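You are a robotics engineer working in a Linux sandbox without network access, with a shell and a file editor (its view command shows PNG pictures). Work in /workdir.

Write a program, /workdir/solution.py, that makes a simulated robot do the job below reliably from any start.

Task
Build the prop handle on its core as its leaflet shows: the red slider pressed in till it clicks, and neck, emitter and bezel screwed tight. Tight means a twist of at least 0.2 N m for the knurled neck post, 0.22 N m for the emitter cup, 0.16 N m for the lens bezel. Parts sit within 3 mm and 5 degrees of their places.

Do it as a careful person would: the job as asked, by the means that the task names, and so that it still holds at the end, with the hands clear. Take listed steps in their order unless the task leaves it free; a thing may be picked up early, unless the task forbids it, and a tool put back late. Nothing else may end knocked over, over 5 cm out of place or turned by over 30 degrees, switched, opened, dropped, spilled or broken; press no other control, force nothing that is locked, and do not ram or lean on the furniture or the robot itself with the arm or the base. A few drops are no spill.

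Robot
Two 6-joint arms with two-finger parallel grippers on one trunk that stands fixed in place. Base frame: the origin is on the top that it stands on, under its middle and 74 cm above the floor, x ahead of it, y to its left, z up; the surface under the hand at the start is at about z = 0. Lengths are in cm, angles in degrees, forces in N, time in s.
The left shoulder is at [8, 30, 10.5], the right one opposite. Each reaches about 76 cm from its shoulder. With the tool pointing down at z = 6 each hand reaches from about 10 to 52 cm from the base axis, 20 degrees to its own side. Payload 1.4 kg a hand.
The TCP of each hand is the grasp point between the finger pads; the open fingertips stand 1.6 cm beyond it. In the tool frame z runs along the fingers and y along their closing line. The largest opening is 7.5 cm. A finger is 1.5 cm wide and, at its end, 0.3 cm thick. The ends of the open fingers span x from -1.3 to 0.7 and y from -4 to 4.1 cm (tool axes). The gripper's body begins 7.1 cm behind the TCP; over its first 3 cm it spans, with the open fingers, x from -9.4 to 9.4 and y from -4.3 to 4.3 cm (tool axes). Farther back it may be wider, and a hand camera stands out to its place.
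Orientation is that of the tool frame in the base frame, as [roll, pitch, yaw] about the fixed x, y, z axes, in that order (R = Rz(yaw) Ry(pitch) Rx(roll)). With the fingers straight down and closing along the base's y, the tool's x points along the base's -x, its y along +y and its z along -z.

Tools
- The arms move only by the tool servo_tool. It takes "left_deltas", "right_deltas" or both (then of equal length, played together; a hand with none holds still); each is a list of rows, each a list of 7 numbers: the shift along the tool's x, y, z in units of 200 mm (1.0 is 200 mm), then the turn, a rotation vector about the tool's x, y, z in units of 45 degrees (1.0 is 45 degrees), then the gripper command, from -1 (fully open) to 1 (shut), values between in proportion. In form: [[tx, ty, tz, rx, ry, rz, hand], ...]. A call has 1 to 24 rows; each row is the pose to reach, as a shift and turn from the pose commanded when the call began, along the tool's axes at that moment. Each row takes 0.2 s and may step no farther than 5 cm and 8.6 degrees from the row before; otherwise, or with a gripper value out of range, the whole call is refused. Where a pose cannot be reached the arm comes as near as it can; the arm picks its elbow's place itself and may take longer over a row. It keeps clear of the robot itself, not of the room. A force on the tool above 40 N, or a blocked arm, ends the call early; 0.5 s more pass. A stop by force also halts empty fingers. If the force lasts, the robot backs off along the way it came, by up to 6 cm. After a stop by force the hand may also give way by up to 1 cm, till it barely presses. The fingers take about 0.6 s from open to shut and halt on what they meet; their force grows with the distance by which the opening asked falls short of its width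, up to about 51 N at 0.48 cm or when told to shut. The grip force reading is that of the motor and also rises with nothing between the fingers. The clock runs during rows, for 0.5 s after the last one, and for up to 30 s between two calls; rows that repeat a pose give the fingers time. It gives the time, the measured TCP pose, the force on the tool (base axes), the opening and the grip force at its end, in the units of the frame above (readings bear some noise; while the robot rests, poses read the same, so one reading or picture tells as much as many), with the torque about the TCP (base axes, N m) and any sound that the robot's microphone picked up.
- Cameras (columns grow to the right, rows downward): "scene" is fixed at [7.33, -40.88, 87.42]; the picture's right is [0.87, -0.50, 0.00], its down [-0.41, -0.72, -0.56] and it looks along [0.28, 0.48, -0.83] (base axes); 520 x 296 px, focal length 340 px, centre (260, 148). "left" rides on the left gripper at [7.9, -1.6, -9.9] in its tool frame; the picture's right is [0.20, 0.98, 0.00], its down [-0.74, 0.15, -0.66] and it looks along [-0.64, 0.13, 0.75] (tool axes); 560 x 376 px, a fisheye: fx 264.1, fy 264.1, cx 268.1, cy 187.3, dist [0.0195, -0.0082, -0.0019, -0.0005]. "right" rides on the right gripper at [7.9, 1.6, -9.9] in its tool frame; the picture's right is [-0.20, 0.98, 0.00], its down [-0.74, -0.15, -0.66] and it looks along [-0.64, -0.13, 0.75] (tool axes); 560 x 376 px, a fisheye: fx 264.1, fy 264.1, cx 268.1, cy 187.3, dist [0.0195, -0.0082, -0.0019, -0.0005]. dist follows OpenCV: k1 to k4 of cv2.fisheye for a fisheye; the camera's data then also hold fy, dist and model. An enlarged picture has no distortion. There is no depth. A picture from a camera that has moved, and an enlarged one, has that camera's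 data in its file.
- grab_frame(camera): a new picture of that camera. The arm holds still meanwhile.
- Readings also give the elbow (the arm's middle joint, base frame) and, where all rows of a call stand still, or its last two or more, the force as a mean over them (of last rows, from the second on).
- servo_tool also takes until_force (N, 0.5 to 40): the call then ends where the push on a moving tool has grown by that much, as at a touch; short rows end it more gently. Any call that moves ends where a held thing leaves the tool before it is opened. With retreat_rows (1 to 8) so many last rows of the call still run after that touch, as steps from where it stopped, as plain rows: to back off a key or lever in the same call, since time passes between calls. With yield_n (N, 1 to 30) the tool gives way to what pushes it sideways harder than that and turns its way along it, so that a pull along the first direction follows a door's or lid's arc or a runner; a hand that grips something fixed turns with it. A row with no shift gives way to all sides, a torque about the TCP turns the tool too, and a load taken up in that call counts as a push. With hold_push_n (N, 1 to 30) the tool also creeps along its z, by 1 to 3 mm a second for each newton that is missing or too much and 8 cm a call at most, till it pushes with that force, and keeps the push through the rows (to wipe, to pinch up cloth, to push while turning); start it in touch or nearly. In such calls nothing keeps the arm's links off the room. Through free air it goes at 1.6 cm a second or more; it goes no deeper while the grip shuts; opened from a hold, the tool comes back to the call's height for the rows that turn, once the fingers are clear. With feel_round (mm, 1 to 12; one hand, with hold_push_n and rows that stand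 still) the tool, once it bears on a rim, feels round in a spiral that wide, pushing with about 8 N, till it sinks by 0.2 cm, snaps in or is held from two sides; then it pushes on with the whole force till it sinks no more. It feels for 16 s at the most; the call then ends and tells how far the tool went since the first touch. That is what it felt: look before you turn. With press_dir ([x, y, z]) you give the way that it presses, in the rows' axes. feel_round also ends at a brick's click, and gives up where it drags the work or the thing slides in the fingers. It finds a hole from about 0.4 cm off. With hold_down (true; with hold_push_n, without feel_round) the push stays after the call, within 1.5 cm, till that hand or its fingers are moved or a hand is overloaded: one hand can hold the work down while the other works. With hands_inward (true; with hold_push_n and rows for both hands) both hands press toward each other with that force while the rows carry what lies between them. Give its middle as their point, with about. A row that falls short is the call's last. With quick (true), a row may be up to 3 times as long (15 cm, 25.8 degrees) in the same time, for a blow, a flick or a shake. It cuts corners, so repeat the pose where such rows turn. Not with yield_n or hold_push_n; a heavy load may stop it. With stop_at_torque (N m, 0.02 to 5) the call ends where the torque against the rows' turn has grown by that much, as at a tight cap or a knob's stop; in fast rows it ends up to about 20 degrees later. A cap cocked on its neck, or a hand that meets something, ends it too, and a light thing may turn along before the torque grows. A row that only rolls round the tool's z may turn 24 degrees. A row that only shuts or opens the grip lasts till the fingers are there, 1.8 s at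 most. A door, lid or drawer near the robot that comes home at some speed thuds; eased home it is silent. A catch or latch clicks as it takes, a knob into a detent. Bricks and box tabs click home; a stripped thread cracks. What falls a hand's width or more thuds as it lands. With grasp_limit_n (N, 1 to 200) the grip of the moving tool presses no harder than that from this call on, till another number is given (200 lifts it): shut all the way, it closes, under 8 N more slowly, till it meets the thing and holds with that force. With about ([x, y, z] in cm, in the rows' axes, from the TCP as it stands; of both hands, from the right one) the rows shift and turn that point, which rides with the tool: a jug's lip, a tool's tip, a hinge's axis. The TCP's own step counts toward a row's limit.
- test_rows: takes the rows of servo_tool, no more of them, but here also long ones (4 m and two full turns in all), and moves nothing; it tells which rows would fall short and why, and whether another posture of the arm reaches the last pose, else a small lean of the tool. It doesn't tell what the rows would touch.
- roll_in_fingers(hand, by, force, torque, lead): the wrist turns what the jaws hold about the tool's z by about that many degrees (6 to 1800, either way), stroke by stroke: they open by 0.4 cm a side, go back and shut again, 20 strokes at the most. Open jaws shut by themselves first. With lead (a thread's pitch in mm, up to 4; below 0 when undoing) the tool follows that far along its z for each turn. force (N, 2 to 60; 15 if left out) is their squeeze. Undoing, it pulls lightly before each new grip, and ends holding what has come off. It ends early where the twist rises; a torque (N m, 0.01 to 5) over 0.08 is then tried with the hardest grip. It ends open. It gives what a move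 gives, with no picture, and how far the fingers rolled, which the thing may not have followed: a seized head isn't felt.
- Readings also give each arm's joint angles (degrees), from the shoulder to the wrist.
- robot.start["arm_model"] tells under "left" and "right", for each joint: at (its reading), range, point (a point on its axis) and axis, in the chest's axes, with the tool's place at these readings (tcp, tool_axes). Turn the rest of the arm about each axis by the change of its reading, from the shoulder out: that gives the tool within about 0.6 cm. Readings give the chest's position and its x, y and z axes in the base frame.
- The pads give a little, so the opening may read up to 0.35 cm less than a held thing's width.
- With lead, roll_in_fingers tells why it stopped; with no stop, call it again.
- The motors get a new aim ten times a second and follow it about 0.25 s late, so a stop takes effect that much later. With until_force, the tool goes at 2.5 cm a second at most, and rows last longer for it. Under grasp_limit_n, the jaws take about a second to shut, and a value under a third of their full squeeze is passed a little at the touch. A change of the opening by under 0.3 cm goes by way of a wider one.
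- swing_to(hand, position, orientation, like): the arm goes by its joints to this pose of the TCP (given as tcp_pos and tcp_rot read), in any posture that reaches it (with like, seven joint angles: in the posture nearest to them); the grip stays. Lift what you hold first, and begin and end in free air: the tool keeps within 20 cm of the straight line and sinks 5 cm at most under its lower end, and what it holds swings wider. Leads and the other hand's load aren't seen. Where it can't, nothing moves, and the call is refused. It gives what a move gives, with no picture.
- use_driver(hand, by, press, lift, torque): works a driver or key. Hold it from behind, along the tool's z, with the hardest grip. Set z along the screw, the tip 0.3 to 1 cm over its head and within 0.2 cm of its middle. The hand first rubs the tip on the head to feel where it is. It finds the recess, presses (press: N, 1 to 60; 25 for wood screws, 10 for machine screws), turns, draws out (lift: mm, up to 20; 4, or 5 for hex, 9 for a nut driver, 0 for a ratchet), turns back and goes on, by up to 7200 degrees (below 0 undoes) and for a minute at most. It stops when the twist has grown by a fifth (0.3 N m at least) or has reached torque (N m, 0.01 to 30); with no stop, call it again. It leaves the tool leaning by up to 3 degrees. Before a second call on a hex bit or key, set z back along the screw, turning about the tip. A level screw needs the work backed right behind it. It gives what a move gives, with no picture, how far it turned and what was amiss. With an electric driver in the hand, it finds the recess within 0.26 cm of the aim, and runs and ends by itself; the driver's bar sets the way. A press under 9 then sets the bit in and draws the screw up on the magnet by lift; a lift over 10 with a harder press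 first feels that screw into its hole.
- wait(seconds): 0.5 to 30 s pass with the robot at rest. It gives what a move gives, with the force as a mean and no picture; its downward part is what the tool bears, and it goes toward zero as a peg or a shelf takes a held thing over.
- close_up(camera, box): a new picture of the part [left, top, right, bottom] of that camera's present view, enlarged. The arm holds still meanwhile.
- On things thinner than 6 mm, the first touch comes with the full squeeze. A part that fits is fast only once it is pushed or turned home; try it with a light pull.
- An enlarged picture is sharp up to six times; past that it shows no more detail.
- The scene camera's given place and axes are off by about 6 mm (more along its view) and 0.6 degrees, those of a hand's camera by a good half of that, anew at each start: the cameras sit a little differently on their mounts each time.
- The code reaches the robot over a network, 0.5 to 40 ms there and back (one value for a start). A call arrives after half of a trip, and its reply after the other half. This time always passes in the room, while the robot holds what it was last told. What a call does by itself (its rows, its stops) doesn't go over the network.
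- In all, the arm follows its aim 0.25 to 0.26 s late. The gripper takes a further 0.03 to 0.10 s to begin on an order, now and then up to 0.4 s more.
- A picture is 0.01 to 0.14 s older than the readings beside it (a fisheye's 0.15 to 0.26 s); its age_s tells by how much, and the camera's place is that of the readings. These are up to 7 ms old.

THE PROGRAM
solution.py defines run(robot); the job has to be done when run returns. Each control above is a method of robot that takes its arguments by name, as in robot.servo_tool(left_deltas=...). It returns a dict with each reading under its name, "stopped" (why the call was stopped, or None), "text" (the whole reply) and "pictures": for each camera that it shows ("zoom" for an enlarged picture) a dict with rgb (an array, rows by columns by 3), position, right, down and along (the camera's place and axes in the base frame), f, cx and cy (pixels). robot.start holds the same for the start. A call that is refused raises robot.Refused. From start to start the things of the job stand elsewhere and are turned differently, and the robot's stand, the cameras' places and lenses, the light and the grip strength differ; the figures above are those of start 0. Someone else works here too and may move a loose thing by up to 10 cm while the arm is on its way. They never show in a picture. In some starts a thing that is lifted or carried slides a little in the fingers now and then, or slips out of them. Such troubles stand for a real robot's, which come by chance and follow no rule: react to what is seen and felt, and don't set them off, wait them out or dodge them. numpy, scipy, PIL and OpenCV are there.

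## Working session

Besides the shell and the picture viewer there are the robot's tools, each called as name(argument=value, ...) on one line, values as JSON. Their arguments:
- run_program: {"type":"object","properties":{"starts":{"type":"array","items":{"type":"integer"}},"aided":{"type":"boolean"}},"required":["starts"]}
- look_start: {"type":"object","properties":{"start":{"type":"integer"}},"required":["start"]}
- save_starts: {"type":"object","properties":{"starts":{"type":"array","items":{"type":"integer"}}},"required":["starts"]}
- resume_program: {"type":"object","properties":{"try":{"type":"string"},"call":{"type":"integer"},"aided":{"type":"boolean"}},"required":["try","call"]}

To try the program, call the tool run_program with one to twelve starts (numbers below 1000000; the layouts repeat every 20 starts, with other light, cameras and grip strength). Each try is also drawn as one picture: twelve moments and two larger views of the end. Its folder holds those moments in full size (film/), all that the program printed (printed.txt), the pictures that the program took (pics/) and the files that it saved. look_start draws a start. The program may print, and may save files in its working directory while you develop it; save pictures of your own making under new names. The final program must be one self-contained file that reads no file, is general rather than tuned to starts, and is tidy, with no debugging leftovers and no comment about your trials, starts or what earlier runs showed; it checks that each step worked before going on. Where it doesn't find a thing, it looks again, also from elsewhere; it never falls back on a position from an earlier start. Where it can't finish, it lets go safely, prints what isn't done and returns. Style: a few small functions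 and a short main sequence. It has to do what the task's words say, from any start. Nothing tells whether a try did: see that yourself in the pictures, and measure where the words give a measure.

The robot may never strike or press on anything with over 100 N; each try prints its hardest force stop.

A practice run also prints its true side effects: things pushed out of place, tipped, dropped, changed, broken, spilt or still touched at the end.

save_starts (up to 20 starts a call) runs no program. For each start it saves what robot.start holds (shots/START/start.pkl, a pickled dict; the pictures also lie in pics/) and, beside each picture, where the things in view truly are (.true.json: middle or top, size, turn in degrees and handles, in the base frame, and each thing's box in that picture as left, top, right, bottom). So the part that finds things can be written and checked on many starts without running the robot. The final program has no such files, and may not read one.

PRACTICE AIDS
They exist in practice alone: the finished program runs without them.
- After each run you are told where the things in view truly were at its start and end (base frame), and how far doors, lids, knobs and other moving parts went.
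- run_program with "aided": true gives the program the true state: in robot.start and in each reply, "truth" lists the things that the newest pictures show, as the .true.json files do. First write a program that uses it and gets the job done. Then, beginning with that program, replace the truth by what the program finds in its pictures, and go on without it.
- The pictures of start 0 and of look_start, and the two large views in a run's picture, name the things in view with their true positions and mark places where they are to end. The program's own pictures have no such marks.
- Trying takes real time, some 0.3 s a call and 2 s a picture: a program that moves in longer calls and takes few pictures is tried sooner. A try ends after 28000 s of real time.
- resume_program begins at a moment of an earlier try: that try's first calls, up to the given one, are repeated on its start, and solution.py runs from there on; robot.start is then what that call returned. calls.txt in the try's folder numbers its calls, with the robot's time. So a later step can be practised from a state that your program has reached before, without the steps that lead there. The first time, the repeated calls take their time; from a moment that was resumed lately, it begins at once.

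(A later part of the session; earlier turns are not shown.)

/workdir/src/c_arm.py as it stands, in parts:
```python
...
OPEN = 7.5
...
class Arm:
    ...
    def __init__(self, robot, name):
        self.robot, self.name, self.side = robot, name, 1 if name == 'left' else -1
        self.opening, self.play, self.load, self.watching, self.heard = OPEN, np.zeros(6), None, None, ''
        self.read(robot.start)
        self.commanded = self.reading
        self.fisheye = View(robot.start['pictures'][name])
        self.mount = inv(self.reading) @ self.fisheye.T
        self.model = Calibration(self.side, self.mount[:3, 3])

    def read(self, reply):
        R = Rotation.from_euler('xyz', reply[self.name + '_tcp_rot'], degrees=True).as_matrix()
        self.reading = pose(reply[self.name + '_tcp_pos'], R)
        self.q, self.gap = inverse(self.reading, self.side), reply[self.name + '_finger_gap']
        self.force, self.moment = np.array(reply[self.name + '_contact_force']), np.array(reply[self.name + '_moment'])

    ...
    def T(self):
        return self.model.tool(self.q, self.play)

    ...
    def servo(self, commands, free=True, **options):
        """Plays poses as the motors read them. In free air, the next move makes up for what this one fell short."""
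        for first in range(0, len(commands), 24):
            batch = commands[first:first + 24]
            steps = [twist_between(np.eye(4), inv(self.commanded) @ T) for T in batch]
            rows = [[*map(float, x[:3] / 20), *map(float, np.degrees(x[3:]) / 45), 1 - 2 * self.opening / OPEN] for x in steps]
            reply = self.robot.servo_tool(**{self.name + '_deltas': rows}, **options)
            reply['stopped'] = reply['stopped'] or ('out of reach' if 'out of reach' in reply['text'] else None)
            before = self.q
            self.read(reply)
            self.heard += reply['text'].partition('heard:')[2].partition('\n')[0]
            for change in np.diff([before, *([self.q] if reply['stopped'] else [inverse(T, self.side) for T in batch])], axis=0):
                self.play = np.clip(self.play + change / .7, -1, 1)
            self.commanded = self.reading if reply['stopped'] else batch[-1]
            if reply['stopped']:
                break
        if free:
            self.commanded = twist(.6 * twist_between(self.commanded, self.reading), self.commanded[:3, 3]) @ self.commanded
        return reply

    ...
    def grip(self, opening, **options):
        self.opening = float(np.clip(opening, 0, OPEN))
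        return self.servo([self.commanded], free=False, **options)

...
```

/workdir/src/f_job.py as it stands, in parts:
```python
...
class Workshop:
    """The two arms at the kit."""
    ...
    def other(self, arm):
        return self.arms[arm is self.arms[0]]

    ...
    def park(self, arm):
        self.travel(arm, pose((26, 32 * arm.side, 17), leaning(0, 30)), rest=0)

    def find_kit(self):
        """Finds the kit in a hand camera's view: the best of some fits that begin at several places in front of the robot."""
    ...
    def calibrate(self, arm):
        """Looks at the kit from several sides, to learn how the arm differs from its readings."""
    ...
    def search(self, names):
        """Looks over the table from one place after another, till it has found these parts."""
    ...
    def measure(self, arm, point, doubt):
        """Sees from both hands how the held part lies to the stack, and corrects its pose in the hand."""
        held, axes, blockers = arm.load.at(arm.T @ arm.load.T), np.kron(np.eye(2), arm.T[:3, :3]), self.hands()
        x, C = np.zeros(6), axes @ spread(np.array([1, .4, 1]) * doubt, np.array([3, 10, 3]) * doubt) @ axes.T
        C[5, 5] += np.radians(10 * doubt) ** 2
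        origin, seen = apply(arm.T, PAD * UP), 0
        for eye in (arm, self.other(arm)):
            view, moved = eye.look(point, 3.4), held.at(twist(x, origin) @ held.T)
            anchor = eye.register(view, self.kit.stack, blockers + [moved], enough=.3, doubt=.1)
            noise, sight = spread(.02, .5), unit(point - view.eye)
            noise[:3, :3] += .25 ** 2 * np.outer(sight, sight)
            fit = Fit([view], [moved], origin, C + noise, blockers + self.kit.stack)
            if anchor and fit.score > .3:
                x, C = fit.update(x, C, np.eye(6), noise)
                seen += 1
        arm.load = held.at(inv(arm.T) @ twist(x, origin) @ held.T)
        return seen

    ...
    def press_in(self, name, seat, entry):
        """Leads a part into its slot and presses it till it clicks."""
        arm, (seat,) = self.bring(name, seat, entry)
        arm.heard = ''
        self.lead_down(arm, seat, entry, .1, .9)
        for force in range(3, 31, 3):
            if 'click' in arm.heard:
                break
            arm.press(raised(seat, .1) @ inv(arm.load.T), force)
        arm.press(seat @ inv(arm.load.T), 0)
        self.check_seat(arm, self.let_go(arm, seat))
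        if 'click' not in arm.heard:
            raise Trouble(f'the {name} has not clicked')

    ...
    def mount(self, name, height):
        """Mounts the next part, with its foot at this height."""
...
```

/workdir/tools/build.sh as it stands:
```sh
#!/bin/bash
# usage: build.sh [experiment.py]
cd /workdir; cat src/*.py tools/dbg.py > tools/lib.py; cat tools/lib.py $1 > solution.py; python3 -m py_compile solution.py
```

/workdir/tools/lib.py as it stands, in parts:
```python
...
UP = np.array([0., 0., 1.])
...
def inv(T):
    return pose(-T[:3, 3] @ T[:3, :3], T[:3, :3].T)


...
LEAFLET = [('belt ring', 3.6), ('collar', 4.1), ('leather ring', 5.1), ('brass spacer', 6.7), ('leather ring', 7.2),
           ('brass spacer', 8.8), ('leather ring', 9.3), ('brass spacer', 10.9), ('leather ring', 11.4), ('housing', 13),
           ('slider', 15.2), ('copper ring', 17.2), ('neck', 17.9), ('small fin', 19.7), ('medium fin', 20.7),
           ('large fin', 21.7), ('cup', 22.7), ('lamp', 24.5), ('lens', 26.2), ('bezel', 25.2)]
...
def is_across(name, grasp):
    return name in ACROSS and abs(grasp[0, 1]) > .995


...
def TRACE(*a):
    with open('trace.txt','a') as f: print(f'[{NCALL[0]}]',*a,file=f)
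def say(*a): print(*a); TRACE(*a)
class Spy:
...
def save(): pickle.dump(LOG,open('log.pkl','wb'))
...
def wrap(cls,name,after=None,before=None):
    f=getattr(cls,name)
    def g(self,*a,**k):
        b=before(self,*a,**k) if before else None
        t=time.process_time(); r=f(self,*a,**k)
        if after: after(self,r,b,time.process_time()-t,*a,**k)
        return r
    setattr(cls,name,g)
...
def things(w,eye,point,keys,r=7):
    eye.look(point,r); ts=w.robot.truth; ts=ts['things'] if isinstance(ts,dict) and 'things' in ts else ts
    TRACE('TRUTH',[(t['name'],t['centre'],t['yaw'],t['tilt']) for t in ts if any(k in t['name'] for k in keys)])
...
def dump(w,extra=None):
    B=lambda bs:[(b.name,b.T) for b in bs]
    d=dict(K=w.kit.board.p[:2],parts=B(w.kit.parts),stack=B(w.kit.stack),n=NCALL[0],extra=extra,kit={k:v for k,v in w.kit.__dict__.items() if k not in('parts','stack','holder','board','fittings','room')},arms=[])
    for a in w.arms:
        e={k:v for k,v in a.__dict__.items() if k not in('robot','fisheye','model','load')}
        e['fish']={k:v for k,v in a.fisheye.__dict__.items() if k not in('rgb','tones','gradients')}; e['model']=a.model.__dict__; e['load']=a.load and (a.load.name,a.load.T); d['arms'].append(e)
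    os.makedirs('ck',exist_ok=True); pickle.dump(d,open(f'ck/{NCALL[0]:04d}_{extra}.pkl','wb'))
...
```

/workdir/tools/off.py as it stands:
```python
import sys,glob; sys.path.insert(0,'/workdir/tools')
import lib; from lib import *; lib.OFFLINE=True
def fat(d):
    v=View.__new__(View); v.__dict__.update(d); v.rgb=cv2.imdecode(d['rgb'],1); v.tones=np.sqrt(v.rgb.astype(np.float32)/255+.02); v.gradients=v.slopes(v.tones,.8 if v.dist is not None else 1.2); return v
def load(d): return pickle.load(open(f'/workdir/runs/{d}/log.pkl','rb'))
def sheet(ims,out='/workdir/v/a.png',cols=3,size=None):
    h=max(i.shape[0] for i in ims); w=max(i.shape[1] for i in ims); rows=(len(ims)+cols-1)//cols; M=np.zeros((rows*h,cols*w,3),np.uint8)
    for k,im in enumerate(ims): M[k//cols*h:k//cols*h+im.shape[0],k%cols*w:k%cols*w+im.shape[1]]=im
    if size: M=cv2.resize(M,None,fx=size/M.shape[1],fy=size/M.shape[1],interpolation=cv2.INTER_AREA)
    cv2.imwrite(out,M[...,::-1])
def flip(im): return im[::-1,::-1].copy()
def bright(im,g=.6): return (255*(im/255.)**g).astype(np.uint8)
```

```bash
cd /workdir && sed -n '/CHOOSE slider/,$p' runs/027_start33/trace.txt | grep -v "^\[.*\] fit" | cut -c1-230 | tail -32; for s in 20 33; do grep -E "CHOOSE|SEAT|DOWN|TROUBLE" runs/027_start$s/trace.txt | cut -c1-150 | sed 's/np.float64//g'; done
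```

```text
[422] servo_tool l 2  t 632.5 p [29.97, 13.46, 21.92] F [0.1, 0.2, 0.2] M [-0.01, 0.02, 0.04] gap 1.29 59.8 |  
[424] MEASURE slider seen 2 change [-0.06  0.11  0.05] [-0.3   2.5   4.39] at [-2.59  0.21 17.78] tilt 2.5 ([30.9, 14.2, 19.5], -91.0, 0)
[425] servo_tool l 2  t 634.3 p [29.97, 13.37, 21.55] F [0.0, -1.1, 0.7] M [-0.04, 0.0, 0.0] gap 1.29 60.5 |  
[426] servo_tool l 2  t 635.3 p [29.99, 13.27, 21.75] F [0.1, 0.3, 0.2] M [-0.02, 0.01, 0.03] gap 1.29 60.1 |  
[427] servo_tool l 2  t 636.2 p [29.86, 13.32, 21.69] F [1.7, -0.6, 0.1] M [-0.01, 0.04, -0.03] gap 1.29 60.5 |  
[428] servo_tool l 2  t 637.1 p [29.91, 13.28, 21.78] F [0.5, -0.2, 0.6] M [-0.03, -0.01, 0.0] gap 1.29 60.0 |  
[429] servo_tool l 2  t 638.0 p [29.91, 13.28, 21.78] F [0.2, 0.5, 0.8] M [0.03, -0.03, 0.01] gap 1.29 59.8 |  
[431] MEASURE slider seen 2 change [-0.04 -0.02 -0.05] [-0.06 -1.48 -0.08] at [-2.48  0.02 17.55] tilt 1.5 ([30.9, 14.0, 19.3], -96.0, 3)
[432] servo_tool l 2  t 639.9 p [30.11, 13.26, 21.79] F [-0.5, 0.1, -1.3] M [-0.01, 0.0, -0.01] gap 1.29 60.1 |  
[433] servo_tool l 2  t 640.8 p [30.08, 13.35, 21.74] F [1.0, 0.0, 0.3] M [0.01, 0.03, -0.02] gap 1.29 60.0 |  
[434] servo_tool l 10 {'until_force': 5} t 642.5 p [30.07, 13.4, 21.05] F [0.0, -0.1, -0.4] M [0.01, -0.02, -0.02] gap 1.29 59.8 | stopped in row 6 (left hand): the force on the tool changed by as much as was asked; the commanded 
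[435] servo_tool l 2  t 643.4 p [30.15, 13.24, 21.77] F [-0.7, 1.0, -1.3] M [-0.04, -0.02, 0.0] gap 1.29 60.0 |  
[436] servo_tool l 2  t 644.3 p [30.16, 13.24, 21.77] F [0.0, -0.6, -0.5] M [0.01, 0.0, 0.0] gap 1.29 59.5 |  
[438] MEASURE slider seen 2 change [-0.01 -0.07  0.11] [ 0.06 -1.31  0.71] at [-2.43 -0.12 17.64] tilt 1.2 ([31.1, 13.9, 19.4], -96.0, 1)
[439] servo_tool l 2  t 646.1 p [30.26, 13.37, 21.49] F [-0.5, 0.0, 0.5] M [-0.01, 0.0, 0.0] gap 1.29 59.8 |  
[440] servo_tool l 2  t 647.0 p [30.22, 13.46, 21.34] F [-0.5, 0.6, -0.1] M [0.01, -0.02, 0.05] gap 1.29 60.3 |  
[441] servo_tool l 2  t 647.9 p [30.13, 13.36, 21.24] F [0.4, -1.1, 0.6] M [-0.01, 0.05, -0.01] gap 1.29 60.1 |  
[442] servo_tool l 2  t 648.8 p [30.16, 13.51, 21.24] F [0.4, 0.4, 0.3] M [0.0, -0.01, 0.0] gap 1.29 59.7 |  
[443] servo_tool l 10 {'until_force': 6} t 651.4 p [30.17, 13.44, 19.44] F [-0.1, 0.7, 2.4] M [0.04, 0.02, 0.03] gap 1.29 59.9 |  
[443] DOWN slider [-0.03  0.02  0.09] (np.float64(2.0), 0.1, 0.9)
[444] servo_tool l 3  t 652.5 p [30.27, 13.41, 19.22] F [-3.2, 0.4, 11.6] M [0.11, 0.08, 0.02] gap 1.29 59.4 |  heard: snap
[444] PRESS 3 [ 0.08 -0.02 -0.21] [-3.2  0.4 11.6]  snap
[445] TRUTH [('switch housing', [32.9, 13.9, 15.0], -94.0, 0), ('switch slider', [31.2, 14.1, 16.9], -97.0, 0)]
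[446] servo_tool l 3  t 653.6 p [30.33, 13.31, 18.83] F [-5.4, 2.6, 16.3] M [0.11, 0.02, 0.01] gap 1.29 59.9 |  
[446] PRESS 6 [ 0.1  -0.1  -0.58] [-5.4  2.6 16.3]  snap
[447] TRUTH [('switch housing', [33.0, 13.9, 15.0], -94.0, 0), ('switch slider', [31.3, 14.0, 16.9], -97.0, 0)]
[448] servo_tool l 3  t 654.8 p [30.23, 13.32, 18.46] F [-8.5, 2.1, 28.3] M [0.17, 0.1, 0.01] gap 1.29 60.1 |  
[448] PRESS 9 [ 0.   -0.06 -0.94] [-8.5  2.1 28.3]  snap
[449] TRUTH [('switch housing', [33.0, 13.9, 15.0], -93.0, 1), ('switch slider', [31.3, 14.0, 16.9], -97.0, 0)]
[450] servo_tool l 3  t 655.8 p [30.72, 13.22, 19.11] F [-4.7, 1.9, 13.5] M [0.08, 0.13, 0.01] gap 1.29 60.0 | stopped in row 3 (left hand): the force on the tool passed its limit at 41 N (the readings are from after the stop); th
[450] PRESS 12 [ 0.59 -0.19 -0.32] [-4.7  1.9 13.5]  snap
[451] TRUTH [('switch housing', [33.3, 13.8, 15.1], -93.0, 1), ('switch slider', [31.6, 13.9, 17.0], -96.0, 1)]
[43] CHOOSE belt ring left heading -72 lean 40 cpu 0.1
[63] DOWN belt ring [0.02 0.06 6.78] ((15.450000000000001), (6.650000000000026), 0.3)
[66] SEAT belt ring 0.3 ([33.5, 3.1, 3.9], -90.0, 0)
[66] CHOOSE collar left heading -18 lean 40 cpu 0.2
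[86] DOWN collar [0.01 0.08 5.8 ] ((14.950000000000001), (5.750000000000023), 0.3)
[89] SEAT collar -0.0 ([33.5, 4.0, 4.6], -116.0, 0)
[89] CHOOSE leather ring left heading 18 lean 40 cpu 0.2
[108] DOWN leather ring [-0.11 -0.01  4.68] ((13.950000000000001), (4.5500000000000185), 0.3)
[111] SEAT leather ring 0.0 ([33.5, 4.0, 5.9], -152.0, 0)
[111] CHOOSE brass spacer left heading 18 lean 40 cpu 0.2
[132] DOWN brass spacer [-0.04 -0.04  3.72] ((12.350000000000001), (3.5500000000000123), 0.3)
[135] SEAT brass spacer -0.0 ([33.5, 4.0, 6.9], -153.0, 0)
[135] CHOOSE leather ring left heading -18 lean 40 cpu 0.2
[169] DOWN leather ring [0.01 0.03 2.5 ] ((11.850000000000001), (2.45000000000001), 0.3)
[172] SEAT leather ring 0.0 ([33.5, 4.0, 8.0], -116.0, 0)
[172] CHOOSE brass spacer left heading -54 lean 40 cpu 0.3
[191] DOWN brass spacer [-0.01 -0.06  1.43] ((10.25), (1.2500000000000027), 0.3)
[194] SEAT brass spacer -0.0 ([33.5, 3.9, 9.0], -80.0, 0)
[194] CHOOSE leather ring left heading -18 lean 40 cpu 0.3
[219] DOWN leather ring [-0.11 -0.02  0.2 ] ((9.75), (0.1500000000000007), 0.3)
[222] SEAT leather ring 0.0 ([33.5, 4.0, 10.0], -118.0, 0)
[222] CHOOSE brass spacer left heading -54 lean 40 cpu 0.3
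[242] DOWN brass spacer [0.02 0.04 0.88] ((8.15), (0.7499999999999953), 0.3)
[245] SEAT brass spacer 0.0 ([33.5, 4.0, 11.1], -80.0, 0)
[245] CHOOSE leather ring left heading -18 lean 40 cpu 0.2
[262] DOWN leather ring [-0.    0.01  0.1 ] ((7.65), 0.05, 0.3)
[265] SEAT leather ring 0.0 ([33.5, 4.0, 12.1], -116.0, 0)
[265] CHOOSE housing left heading -18 lean 40 cpu 0.0
[298] DOWN housing [0.04 0.05 0.08] ((6.050000000000001), 0.05, 0.3)
[301] SEAT housing 0.2 ([32.7, 4.0, 15.0], -89.0, 0)
[301] CHOOSE slider right heading 90 lean 40 cpu 0.0
[322] DOWN slider [-0.01  0.    0.11] ((2.0), 0.1, 0.9)
[49] CHOOSE belt ring left heading -72 lean 40 cpu 0.1
[83] DOWN belt ring [-0.09  0.09  6.8 ] ((15.450000000000001), (6.650000000000026), 0.3)
[86] SEAT belt ring 0.2 ([33.5, 13.1, 3.9], -90.0, 0)
[86] CHOOSE collar left heading 18 lean 40 cpu 0.2
[110] DOWN collar [-0.06  0.04  5.83] ((14.950000000000001), (5.750000000000023), 0.3)
[113] SEAT collar -0.0 ([33.5, 14.0, 4.6], -144.0, 0)
[113] CHOOSE leather ring left heading 54 lean 40 cpu 0.2
[152] DOWN leather ring [-0.04  0.09  4.33] ((13.950000000000001), (4.350000000000018), 0.3)
[155] SEAT leather ring 0.0 ([33.5, 14.0, 5.9], 180.0, 0)
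[155] CHOOSE brass spacer left heading 18 lean 40 cpu 0.2
[175] DOWN brass spacer [-0.06 -0.05  3.46] ((12.350000000000001), (3.350000000000012), 0.3)
[178] SEAT brass spacer -0.0 ([33.5, 14.0, 6.9], -144.0, 0)
[178] CHOOSE leather ring left heading -18 lean 40 cpu 0.2
[196] DOWN leather ring [0.05 0.05 2.48] ((11.850000000000001), (2.45000000000001), 0.3)
[199] SEAT leather ring 0.0 ([33.5, 14.0, 8.0], -107.0, 0)
[199] CHOOSE brass spacer left heading 54 lean 40 cpu 0.2
[249] DOWN brass spacer [ 0.02 -0.01  1.51] ((10.25), (1.4500000000000026), 0.3)
[252] SEAT brass spacer -0.0 ([33.5, 14.0, 9.0], -180.0, 0)
[252] CHOOSE leather ring left heading 18 lean 40 cpu 0.2
[279] DOWN leather ring [ 0.02 -0.05  0.33] ((9.75), (0.3500000000000007), 0.3)
[282] SEAT leather ring 0.0 ([33.5, 14.0, 10.1], -143.0, 0)
[282] CHOOSE brass spacer left heading 18 lean 40 cpu 0.2
[334] DOWN brass spacer [0.01 0.04 0.9 ] ((8.15), (0.7499999999999953), 0.3)
[337] SEAT brass spacer 0.0 ([33.5, 14.0, 11.1], -143.0, 0)
[337] CHOOSE leather ring left heading 18 lean 40 cpu 0.2
[366] DOWN leather ring [ 0.03 -0.01  0.39] ((7.65), (0.24999999999999567), 0.3)
[369] SEAT leather ring -0.0 ([33.5, 14.0, 12.1], -145.0, 0)
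[369] CHOOSE housing left heading 18 lean 40 cpu 0.0
[402] DOWN housing [-0.07  0.01  0.09] ((6.050000000000001), 0.05, 0.3)
[405] SEAT housing -0.9 ([32.7, 14.0, 15.0], -90.0, 0)
[405] CHOOSE slider left heading 0 lean 40 cpu 0.0
[443] DOWN slider [-0.03  0.02  0.09] ((2.0), 0.1, 0.9)
```

```bash
cd /workdir && ls runs/027_start20; sed -n 322,331p runs/027_start20/calls.txt | cut -c1-400; cat > /tmp/t2.py <<'E'
import sys; sys.path.insert(0,'/workdir/tools')
from off import *
L=load('027_start22')
for e in L[40:60]: print(e['n'],e['cmd']-e['q'],e['F'],e['M'])
E
python3 /tmp/t2.py
```

```text
calls.txt
ck
film
film.png
fits
pics
printed.txt
rec
solution.py
trace.txt
322 551.9 s servo_tool
323 553.0 s servo_tool
324 553.0 s close_up
325 554.1 s servo_tool
326 554.2 s close_up
327 555.3 s servo_tool
328 555.3 s close_up
329 556.5 s servo_tool
330 556.5 s close_up
331 557.3 s servo_tool
74 [-0.11  0.12  0.07 -0.2  -0.15 -0.05] [-0.2  0.8  1.4] [-0.03  0.01  0.  ]
75 [-0.13  0.06  0.03 -0.1  -0.17 -0.07] [1.3 0.4 1. ] [-0.02  0.04 -0.01]
76 [-0.12 -0.15  0.08  0.06 -0.17 -0.06] [-0.3 -0.3 -0.7] [ 0.   -0.03  0.  ]
77 [-0.06 -0.03  0.    0.02 -0.14 -0.11] [ 0.8  0.1 -0.1] [ 0.01 -0.02 -0.02]
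78 [ 0.11 -0.22 -0.03  0.15  0.06  0.09] [-0.1 -0.3 -0.7] [-0.05 -0.06  0.02]
79 [ 0.11  0.09 -0.39  0.2   0.    0.01] [-0.3 -0.6 -0.5] [ 0.01 -0.03  0.  ]
81 [ 0.15  0.26 -0.25  0.19  0.17 -0.05] [ 0.5 -0.1  0.1] [ 0.    0.   -0.02]
82 [ 0.14 -0.27  0.3  -0.45  0.02 -0.04] [ 1.5 -1.3  1.4] [0.04 0.   0.03]
83 [-0.01 -0.   -0.05 -0.12 -0.13 -0.07] [ 1.2 -0.7 -0.6] [0.06 0.01 0.  ]
86 [-0.15 -0.03  0.1  -0.34 -0.42 -0.09] [ 0.1 -1.3  0. ] [0.   0.03 0.04]
87 [ 0.02  0.19 -0.34  0.26  0.01  0.25] [ 1.1 -0.2  0.4] [0.06 0.   0.  ]
88 [ 0.06  0.08 -0.16  0.12  0.13  0.14] [-0.2 -1.   0. ] [-0.01 -0.01  0.05]
91 [-0.01  0.23 -0.24  0.12  0.02  0.3 ] [ 0.4  0.3 -0.4] [0.04 0.   0.03]
92 [-0.07 -0.27  0.58 -0.18  0.12 -0.19] [ 0.4 -0.8  0.5] [ 0.05  0.03 -0.04]
93 [-0.01 -0.15  0.12 -0.03  0.09 -0.2 ] [ 1.2 -0.9  0.4] [ 0.05  0.02 -0.01]
94 [ 0.05 -0.14  0.13 -0.14  0.14 -0.15] [ 0.2 -0.4  1.2] [-0.01 -0.01  0.03]
95 [ 0.07  0.32 -0.3   0.82  0.14 -0.08] [ 0.4 -1.1  1.6] [ 0.01  0.02 -0.02]
96 [  0.14   1.25  14.61 -12.84   0.33  -0.09] [-1.7  0.3 -0.7] [-0.02 -0.02  0.03]
97 [ 0.13 -0.3   0.37 -0.56  0.2   0.05] [-1.3 -0.1 -1.4] [-0.01 -0.01  0.01]
98 [ 0.05 -0.12  0.15 -0.22  0.08  0.02] [-0.3  1.3 -1. ] [ 0.   -0.02 -0.02]
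```

```bash
cd /workdir && python3 - <<'E'
p='src/f_job.py'; s=open(p).read()
s=s.replace("""        for force in range(3, 31, 3):
            if 'click' in arm.heard:
                break
""","""        for force in (1.5, 3, 4.5, 6):
            if arm.clicked:
                break
""").replace("        arm.heard = ''\n","        arm.clicked = False\n").replace("if 'click' not in arm.heard:","if not arm.clicked:")
s=s.replace("""        C[5, 5] += np.radians(10 * doubt) ** 2
""","""        if held.name != 'slider' and not is_across(held.name, inv(arm.load.T)):
            C[5, 5] += np.radians(10 * doubt) ** 2
""")
open(p,'w').write(s)
p='src/c_arm.py'; s=open(p).read()
s=s.replace("self.watching, self.heard = OPEN, np.zeros(6), None, None, ''","self.watching, self.clicked = OPEN, np.zeros(6), None, None, False")
s=s.replace("""self.heard += reply['text'].partition('heard:')[2].partition('\\n')[0]""","""self.clicked |= any(sound in reply['text'].partition('heard:')[2] for sound in ('click', 'snap'))""")
open(p,'w').write(s)
E
grep -n "clicked" src/*.py | cut -c1-140
cat > exp/e9.py <<'E'
def run(robot):
    robot=Spy(robot); w=Workshop(robot); w.kit=w.find_kit(); core=w.kit.stack[0]
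    wrap(Arm,'press',lambda a,r,b,dt,T,f:(TRACE('PRESS',f,(a.T@a.load.T)[:3,3]-(T@a.load.T)[:3,3],a.force,a.clicked),things(w,w.other(a),core.p+16*UP,('slider','housing'))))
    wrap(Workshop,'tighten',lambda w,r,b,dt,a,*k:TRACE('TIGHT',r,k[-1]))
    done=[]
    try:
        for a in w.arms: w.calibrate(a)
        try: w.search(['lamp','lens','bezel'])
        except Trouble as e: say('TROUBLE',e)
        for i,(name,z) in enumerate(LEAFLET):
            TAG[0]=name; dump(w,i); n=sum(p.name==name for p in w.kit.parts)
            for attempt in range(3):
                try:
                    if sum(p.name==name for p in w.kit.parts)<max(n,1): w.search([name])
                    w.mount(name,z); break
                except Trouble as e:
                    say('TROUBLE',name,e)
                    if len(w.kit.stack)==i+2: break
                    for a in w.arms:
                        if a.load and a.gap<.3: a.load=None; a.grip(5); w.park(a)
                    if attempt==2 or any(a.load for a in w.arms): raise
            done.append(name)
            if i>=11: things(w,w.other(w.arms[0]) if w.arms[1].watching else w.arms[0],core.p+(z-6)*UP,('belt','housing',name),14)
        for a in w.arms: w.park(a)
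    except Trouble as e: say('END',e)
    except Exception:
        import traceback; say(traceback.format_exc()[-600:])
    say('done',len(done)); save()
    r=robot.grab_frame(camera='scene')
E
tools/build.sh exp/e9.py
```

```text
src/c_arm.py:128:        self.opening, self.play, self.load, self.watching, self.clicked = OPEN, np.zeros(6), None, None, False
src/c_arm.py:183:            self.clicked |= any(sound in reply['text'].partition('heard:')[2] for sound in ('click', 'snap'))
src/f_job.py:274:        arm.clicked = False
src/f_job.py:277:            if arm.clicked:
src/f_job.py:282:        if not arm.clicked:
src/f_job.py:283:            raise Trouble(f'the {name} has not clicked')
```

run_program(starts=[20,21,23,24,25,26,27,28,30,31,32,35], aided=true)

```text
start 20: the simulator could not run this start; take another

start 21: the simulator could not run this start; take another

start 23: the simulator could not run this start; take another

start 24: the simulator could not run this start; take another

start 25: the simulator could not run this start; take another

start 26: the program ran to its end; ended at 986 s after 458 calls; force stops 0; side effects: none; picture: runs/028_start26/film.png
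truly, at the start (base frame, cm): belt ring middle [29.3, 9.1, 2.3], turned -90.0 degrees; ribbed collar middle [37.1, 25.0, 2.5], turned -90.0 degrees; leather grip ring middle [21.5, 17.5, 2.8], turned -90.0 degrees; brass spacer middle [29.3, 32.5, 2.3], turned -90.0 degrees; leather grip ring middle [37.1, 10.0, 2.8], turned -90.0 degrees; brass spacer middle [21.5, 25.0, 2.3], turned -90.0 degrees; leather grip ring middle [29.3, 17.5, 2.8], turned -90.0 degrees; brass spacer middle [21.5, 10.0, 2.3], turned -90.0 degrees; leather grip ring middle [37.1, 17.5, 2.8], turned -90.0 degrees; switch housing middle [28.6, 25.0, 4.1], turned -90.0 degrees; copper ring middle [21.5, -27.6, 2.4], turned -90.0 degrees; small cooling fin middle [21.5, -12.0, 2.5], turned -90.0 degrees; medium cooling fin middle [37.1, -27.6, 2.5], turned -90.0 degrees; large cooling fin middle [29.3, -12.0, 2.5], turned -90.0 degrees; lamp module middle [11.5, -18.0, 1.2], turned 146.0 degrees; green lens middle [12.2, -0.7, 1.0], turned -77.0 degrees
truly, at the end (base frame, cm): ribbed collar middle [28.5, -1.0, 4.6], turned -126.0 degrees; switch housing middle [27.7, -1.0, 15.0], turned -91.0 degrees; copper ring middle [21.5, -27.6, 2.4], turned -90.0 degrees; small cooling fin middle [21.5, -12.0, 2.5], turned -90.0 degrees; medium cooling fin middle [37.1, -27.6, 2.5], turned -90.0 degrees; large cooling fin middle [29.3, -12.0, 2.5], turned -90.0 degrees; lamp module middle [11.5, -18.0, 1.2], turned 146.0 degrees; green lens middle [12.2, -0.7, 1.0], turned -77.0 degrees; switch slider middle [26.0, -1.0, 16.9], turned -90.0 degrees; knurled neck post middle [29.3, -19.8, 4.9], turned -90.0 degrees; emitter cup middle [37.1, -19.8, 3.6], turned -90.0 degrees; lens bezel middle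 [14.8, -31.1, 2.1], turned 161.0 degrees; handle core middle [28.5, -1.0, 10.2], turned -90.0 degrees; prop handle project board middle [42.0, -1.0, 1.6], turned -90.0 degrees
TROUBLE not found: bezel
TROUBLE copper ring the fingers met something at the copper ring
TROUBLE copper ring not found: copper ring
TROUBLE copper ring not found: copper ring
END not found: copper ring
done 11

start 27: the simulator could not run this start; take another

start 28: the simulator could not run this start; take another

start 30: the simulator could not run this start; take another

start 31: the simulator could not run this start; take another

start 32: the simulator could not run this start; take another

start 35: the program ran to its end; ended at 722 s after 382 calls; force stops 0; side effects: none; picture: runs/028_start35/film.png
truly, at the start (base frame, cm): belt ring middle [34.3, 14.1, 2.3], turned -90.0 degrees; ribbed collar middle [42.1, 30.0, 2.5], turned -90.0 degrees; leather grip ring middle [26.5, 22.5, 2.8], turned -90.0 degrees; brass spacer middle [34.3, 37.5, 2.3], turned -90.0 degrees; leather grip ring middle [42.1, 15.0, 2.8], turned -90.0 degrees; brass spacer middle [26.5, 30.0, 2.3], turned -90.0 degrees; leather grip ring middle [34.3, 22.5, 2.8], turned -90.0 degrees; brass spacer middle [26.5, 15.0, 2.3], turned -90.0 degrees; leather grip ring middle [42.1, 22.5, 2.8], turned -90.0 degrees; switch housing middle [33.6, 30.0, 4.1], turned -90.0 degrees; copper ring middle [26.5, -22.6, 2.4], turned -90.0 degrees; small cooling fin middle [26.5, -7.0, 2.5], turned -90.0 degrees; medium cooling fin middle [42.1, -22.6, 2.5], turned -90.0 degrees; large cooling fin middle [34.3, -7.0, 2.5], turned -90.0 degrees; lamp module middle [21.7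, -16.4, 2.4], turned 149.0 degrees; green lens middle [32.2, -28.0, 2.2], turned 146.0 degrees
truly, at the end (base frame, cm): ribbed collar middle [33.5, 4.0, 4.6], turned -151.0 degrees; brass spacer middle [33.5, 4.0, 9.0], turned 172.0 degrees; leather grip ring middle [36.7, 20.1, 2.9], turned -149.0 degrees; brass spacer middle [26.5, 15.0, 2.3], turned -90.0 degrees; leather grip ring middle [42.1, 22.5, 2.8], turned -90.0 degrees; switch housing middle [33.6, 30.0, 4.1], turned -90.0 degrees; copper ring middle [26.5, -22.6, 2.4], turned -90.0 degrees; small cooling fin middle [26.5, -7.0, 2.5], turned -90.0 degrees; medium cooling fin middle [42.1, -22.6, 2.5], turned -90.0 degrees; large cooling fin middle [34.3, -7.0, 2.5], turned -90.0 degrees; lamp module middle [21.7, -16.4, 2.4], turned 149.0 degrees; green lens middle [32.2, -28.0, 2.2], turned 146.0 degrees; switch slider middle [42.1, -7.0, 3.0], turned -90.0 degrees; knurled neck post middle [34.3, -14.8, 4.9], turned -90.0 degrees; emitter cup middle [42.1, -14.8, 3.6], turned -90.0 degrees; lens bezel middle [48.9, -12.5, 2.6], turned -88.0 degrees
TROUBLE not found: lamp
TROUBLE leather ring the left arm was stopped on its way
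TROUBLE leather ring not found: leather ring
TROUBLE leather ring not found: leather ring
END not found: leather ring
done 6
```

```bash
cd /workdir; df -h /workdir /tmp | cat; du -sh runs; ls -d runs/028*; for d in runs/028*; do echo $d $(du -sh $d | cut -f1) $(ls $d | tr '\n' ' ') $(tail -1 $d/trace.txt 2>/dev/null | cut -c1-100); done; free -m; uptime
```

```text
Filesystem      Size  Used Avail Use% Mounted on
/dev/vda        252G  5.4G   76G   7% /
/dev/vda        252G  5.4G   76G   7% /
3.6G	runs
runs/028_start20
runs/028_start21
runs/028_start23
runs/028_start24
runs/028_start25
runs/028_start26
runs/028_start27
runs/028_start28
runs/028_start30
runs/028_start31
runs/028_start32
runs/028_start35
runs/028_start20 142M ck fits pics printed.txt rec solution.py trace.txt [701] servo_tool r 13 t 1163.3 p [33.43, 3.43, 25.78] F [1.2, 1.3, 1.5] M [0.02, -0.01, 0.02] gap 5
runs/028_start21 152M ck fits pics printed.txt rec solution.py trace.txt [733] servo_tool l 13 t 1195.1 p [33.51, 10.18, 24.85] F [-0.3, 1.1, -0.6] M [0.01, 0.02, -0.04] ga
runs/028_start23 155M ck fits pics printed.txt rec solution.py trace.txt [743] servo_tool r 1 t 1274.3 p [28.46, 4.21, 26.75] F [-0.4, 0.2, 0.0] M [0.05, -0.04, -0.01] gap
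runs/028_start24 160M ck fits pics printed.txt rec solution.py trace.txt [738] CHOOSE cup right heading 18 lean 45 cpu 0.2
runs/028_start25 160M ck fits pics printed.txt rec solution.py trace.txt [722] servo_tool r 8 t 1183.5 p [33.43, 3.55, 26.95] F [-1.7, -1.8, -1.7] M [0.07, -0.09, -0.15] ga
runs/028_start26 106M calls.txt ck film film.png fits log.pkl pics printed.txt rec solution.py trace.txt [457] done 11
runs/028_start27 152M ck fits pics printed.txt rec solution.py trace.txt [725] servo_tool r 1 t 1214.5 p [33.07, 4.43, 27.27] F [1.5, -0.4, 3.8] M [-0.14, 0.1, 0.0] gap 4.1
runs/028_start28 184M ck fits pics printed.txt rec solution.py trace.txt [712] RECOGNISE small fin [19.79 -9.76 1.23] None cpu 0.2
runs/028_start30 132M ck fits pics printed.txt rec solution.py trace.txt [662] servo_tool r 13 t 1103.8 p [33.69, 3.29, 25.47] F [-2.2, -1.1, -2.1] M [-0.03, -0.03, -0.02]
runs/028_start31 139M ck fits pics printed.txt rec solution.py trace.txt [696] servo_tool r 13 t 1162.8 p [33.29, 3.88, 26.66] F [-1.0, -0.7, -1.4] M [0.04, 0.0, -0.04] gap
runs/028_start32 143M ck fits pics printed.txt rec solution.py trace.txt [731] servo_tool l 1 t 1220.2 p [33.29, 9.35, 25.85] F [0.2, -0.6, 3.4] M [0.01, 0.07, -0.03] gap 4
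runs/028_start35 117M calls.txt ck film film.png fits log.pkl pics printed.txt rec solution.py trace.txt [381] done 6
               total        used        free      shared  buff/cache   available
Mem:            3991         388        2959          13         895        3603
Swap:              0           0           0
 20:55:55 up  3:46,  0 users,  load average: 0.96, 0.84, 0.97
```

```bash
cd /workdir && for d in runs/028*; do echo $d $(stat -c '%y' $d/solution.py | cut -c12-19) $(stat -c '%y' $d/fits/000.jpg | cut -c12-19) $(stat -c '%y' $d/trace.txt | cut -c12-19) pics $(ls $d/pics/*.png | wc -l) cpu $(grep -E "fit |RECOG|TRAVEL|CHOOSE" $d/trace.txt | grep -o "cpu [0-9.]*" | awk '{s+=$2} END {print s}') "|" $(grep -E "TROUBLE" $d/trace.txt | cut -c1-90 | tr '\n' ';'); done; cat runs/028_start20/printed.txt | tail -3
```

```text
runs/028_start20 20:16:48 20:17:03 20:53:31 pics 143 cpu 102.1 |
runs/028_start21 20:17:34 20:17:52 20:53:31 pics 153 cpu 104.8 |
runs/028_start23 20:17:35 20:17:53 20:53:16 pics 163 cpu 114.9 | [71] TROUBLE not found: lamp;
runs/028_start24 20:15:22 20:15:35 20:53:24 pics 186 cpu 118.9 | [78] TROUBLE not found: bezel;[357] TROUBLE leather ring the left arm was stopped on its way;
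runs/028_start25 20:15:22 20:15:37 20:53:17 pics 172 cpu 117.8 | [79] TROUBLE not found: bezel;[149] TROUBLE collar the collar does not sit on the stack;
runs/028_start26 20:16:45 20:16:55 20:36:21 pics 137 cpu 108.9 | [75] TROUBLE not found: bezel;[375] TROUBLE copper ring the fingers met something at the copper ring;[416] TROUBLE copper ring not found: copper ring;[457] TROUBLE copper ring not found: copper ring;
runs/028_start27 20:17:36 20:17:55 20:53:30 pics 159 cpu 105.1 | [73] TROUBLE not found: lamp;
runs/028_start28 20:15:18 20:15:50 20:53:30 pics 226 cpu 112.2 | [64] TROUBLE not found: bezel;[581] TROUBLE small fin the fingers met something at the small fin;[654] TROUBLE small fin not found: small fin;
runs/028_start30 20:17:33 20:17:47 20:53:29 pics 133 cpu 93.8 |
runs/028_start31 20:15:21 20:15:49 20:53:29 pics 145 cpu 99.7 |
runs/028_start32 20:16:42 20:17:00 20:53:29 pics 150 cpu 109.1 |
runs/028_start35 20:16:46 20:16:56 20:32:07 pics 164 cpu 81.3 | [71] TROUBLE not found: lamp;[245] TROUBLE leather ring the left arm was stopped on its way;[314] TROUBLE leather ring not found: leather ring;[381] TROUBLE leather ring not found: leather ring;
```

```bash
cd /workdir && cat > tools/steps.py <<'E'
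import sys,re,glob
for d in sorted(glob.glob(f'/workdir/runs/{sys.argv[1]}*')):
    t=0; out=[]; last=None; n=0
    for l in open(d+'/trace.txt'):
        m=re.search(r' t ([\d.]+) p',l)
        if m: t=float(m.group(1))
        if 'CHOOSE' in l:
            nm=l.split('CHOOSE ')[1]; nm=nm[:4].strip()
            out.append(f'{t-last[1]:.0f}' if last else f'{t:.0f}'); out.append(nm); last=(nm,t)
    print(d[-7:],' '.join(out),f'{t-last[1]:.0f}' if last else '', '=',t)
E
python3 tools/steps.py 028; for s in 20 21 23 24 25 27 28 30 31 32; do echo $s $(grep -E "PRESS|TIGHT" runs/028_start$s/trace.txt | sed 's/np.float64//' | cut -c1-75 | tr -s ' ' | tr '\n' ';'); grep "TRUTH" runs/028_start$s/trace.txt | grep belt | tail -1 | cut -c1-260; done
```

```text
start20 125 belt 42 coll 38 leat 32 bras 46 leat 42 bras 50 leat 40 bras 33 leat 42 hous 50 slid 46 copp 57 neck 210 smal 52 medi 39 larg 60 cup 159 = 1163.3
start21 115 belt 69 coll 38 leat 39 bras 36 leat 32 bras 59 leat 37 bras 47 leat 46 hous 48 slid 48 copp 60 neck 229 smal 60 medi 35 larg 47 cup 151 = 1195.1
start23 204 belt 51 coll 34 leat 58 bras 52 leat 37 bras 64 leat 54 bras 34 leat 68 hous 51 slid 63 copp 49 neck 244 smal 58 medi 41 larg 43 cup 69 = 1274.3
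start24 224 belt 55 coll 38 leat 55 bras 52 leat 42 bras 40 leat 34 bras 61 leat 63 leat 38 hous 40 slid 58 copp 54 neck 210 smal 47 medi 60 larg 40 cup 0 = 1212.8
start25 229 belt 64 coll 38 leat 39 bras 45 leat 42 bras 34 leat 41 bras 29 leat 32 hous 62 slid 62 copp 55 neck 212 smal 43 medi 48 larg 66 cup 42 = 1183.5
start26 210 belt 49 coll 33 leat 38 bras 53 leat 39 bras 58 leat 32 bras 48 leat 30 hous 48 slid 53 copp 294 = 984.0
start27 211 belt 49 coll 33 leat 66 bras 47 leat 33 bras 36 leat 34 bras 33 leat 42 hous 50 slid 63 copp 62 neck 221 smal 46 medi 63 larg 50 cup 77 = 1214.5
start28 186 belt 53 coll 50 leat 50 bras 65 leat 32 bras 66 leat 40 bras 44 leat 35 hous 46 slid 55 copp 42 neck 217 smal 205 = 1184.3
start30 91 belt 49 coll 34 leat 31 bras 39 leat 39 bras 51 leat 40 bras 30 leat 39 hous 51 slid 51 copp 57 neck 210 smal 43 medi 52 larg 41 cup 155 = 1103.8
start31 115 belt 56 coll 38 leat 59 bras 46 leat 32 bras 52 leat 35 bras 36 leat 30 hous 43 slid 58 copp 60 neck 224 smal 57 medi 44 larg 38 cup 141 = 1162.8
start32 136 belt 46 coll 45 leat 56 bras 53 leat 34 bras 42 leat 45 bras 56 leat 43 hous 36 slid 51 copp 64 neck 233 smal 58 medi 51 larg 38 cup 134 = 1220.2
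start35 208 belt 49 coll 41 leat 39 bras 37 leat 33 bras 44 leat 269 = 720.0
20 [349] PRESS 1.5 [ 0. 0.03 -0.24] [ 0.2 -0.2 6.4] True;[351] PRESS 0 [-0.05 0.01 -0.04] [-1. -1.4 -1.5] True;[501] TIGHT True 0.36000000000000004;
[621] TRUTH [('belt ring', [33.5, 3.1, 3.8], -90.0, 0), ('switch housing', [32.7, 3.9, 15.1], -88.0, 0)]
21 [389] PRESS 1.5 [-0. 0.21 -0.16] [-0.4 -1.1 8.8] True;[391] PRESS 0 [0.03 0.25 0.03] [ 0.2 -0.1 2.2] True;[548] TIGHT True 0.36000000000000004;
[656] TRUTH [('belt ring', [33.5, 8.1, 3.8], -92.0, 0), ('switch housing', [32.8, 9.1, 15.1], -95.0, 0)]
23 [439] PRESS 1.5 [ 0.16 -0.05 -0.08] [-0.4 -0.1 4.6] True;[441] PRESS 0 [0.09 0.01 0.06] [ 1.3 -0.2 2.5] True;[600] TIGHT True 0.36000000000000004;
[705] TRUTH [('belt ring', [28.5, 3.1, 3.8], -90.0, 0), ('switch housing', [27.7, 4.1, 15.1], -96.0, 0)]
24 [472] PRESS 1.5 [ 0.03 0.07 -0.14] [-3.1 -2. 1.5] True;[474] PRESS 0 [-0.03 0.03 0.05] [-0.6 -0.8 -2.4] True;[620] TIGHT True 0.36000000000000004;
[738] TRUTH [('belt ring', [33.6, 3.1, 3.8], -88.0, 0), ('switch housing', [32.8, 3.7, 15.1], -75.0, 0)]
25 [414] PRESS 1.5 [-0.11 0.11 -0.1 ] [ 0.1 -0.7 5.3] True;[416] PRESS 0 [-0.09 0.08 0.08] [0.5 1.4 1.8] True;[565] TIGHT True 0.36500000000000005;
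[692] TRUTH [('belt ring', [33.5, 3.2, 3.8], -91.0, 0), ('switch housing', [32.7, 3.9, 15.1], -85.0, 0)]
27 [391] PRESS 1.5 [ 0.05 -0.05 -0.23] [-2.1 0.2 5.6] True;[393] PRESS 0 [ 0.1 -0.08 -0.02] [-0.1 -0.5 -0.7] True;[552] TIGHT True 0.36000000000000004;
[679] TRUTH [('belt ring', [33.5, 3.1, 3.8], -89.0, 0), ('switch housing', [32.7, 4.0, 15.1], -91.0, 0)]
28 [427] PRESS 1.5 [ 0.13 -0.01 -0.12] [0.1 0.9 5.1] True;[429] PRESS 0 [ 0.28 -0.05 0.11] [0.6 1.4 2.1] True;[571] TIGHT True 0.36000000000000004;
[575] TRUTH [('belt ring', [28.5, -1.9, 3.8], -91.0, 0), ('switch housing', [27.7, -1.1, 15.1], -84.0, 0)]
30 [327] PRESS 1.5 [-0.08 0.04 -0.25] [-1.7 -0.3 1.6] True;[329] PRESS 0 [ 0.02 0.06 -0.03] [-1.6 -0.4 -1.1] True;[480] TIGHT True 0.36500000000000005;
[584] TRUTH [('belt ring', [33.5, 3.1, 3.8], -90.0, 0), ('switch housing', [32.7, 3.9, 15.1], -86.0, 0)]
31 [355] PRESS 1.5 [ 0.09 -0.01 -0.26] [-1.2 0. 3.9] True;[357] PRESS 0 [ 0.07 -0.03 -0.07] [-1.3 -0.8 -1.7] True;[516] TIGHT True 0.37000000000000005;
[622] TRUTH [('belt ring', [33.5, 3.0, 3.8], -89.0, 0), ('switch housing', [32.7, 3.8, 15.1], -82.0, 0)]
32 [392] PRESS 1.5 [ 0.13 -0. -0.25] [ 0.8 -0.4 4.3] True;[394] PRESS 0 [ 0.11 0.03 -0.03] [ 0.2 -0.2 0.4] True;[553] TIGHT True 0.36000000000000004;
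[664] TRUTH [('belt ring', [33.5, 8.1, 3.8], -90.0, 0), ('switch housing', [32.7, 9.1, 15.1], -95.0, 0)]
```

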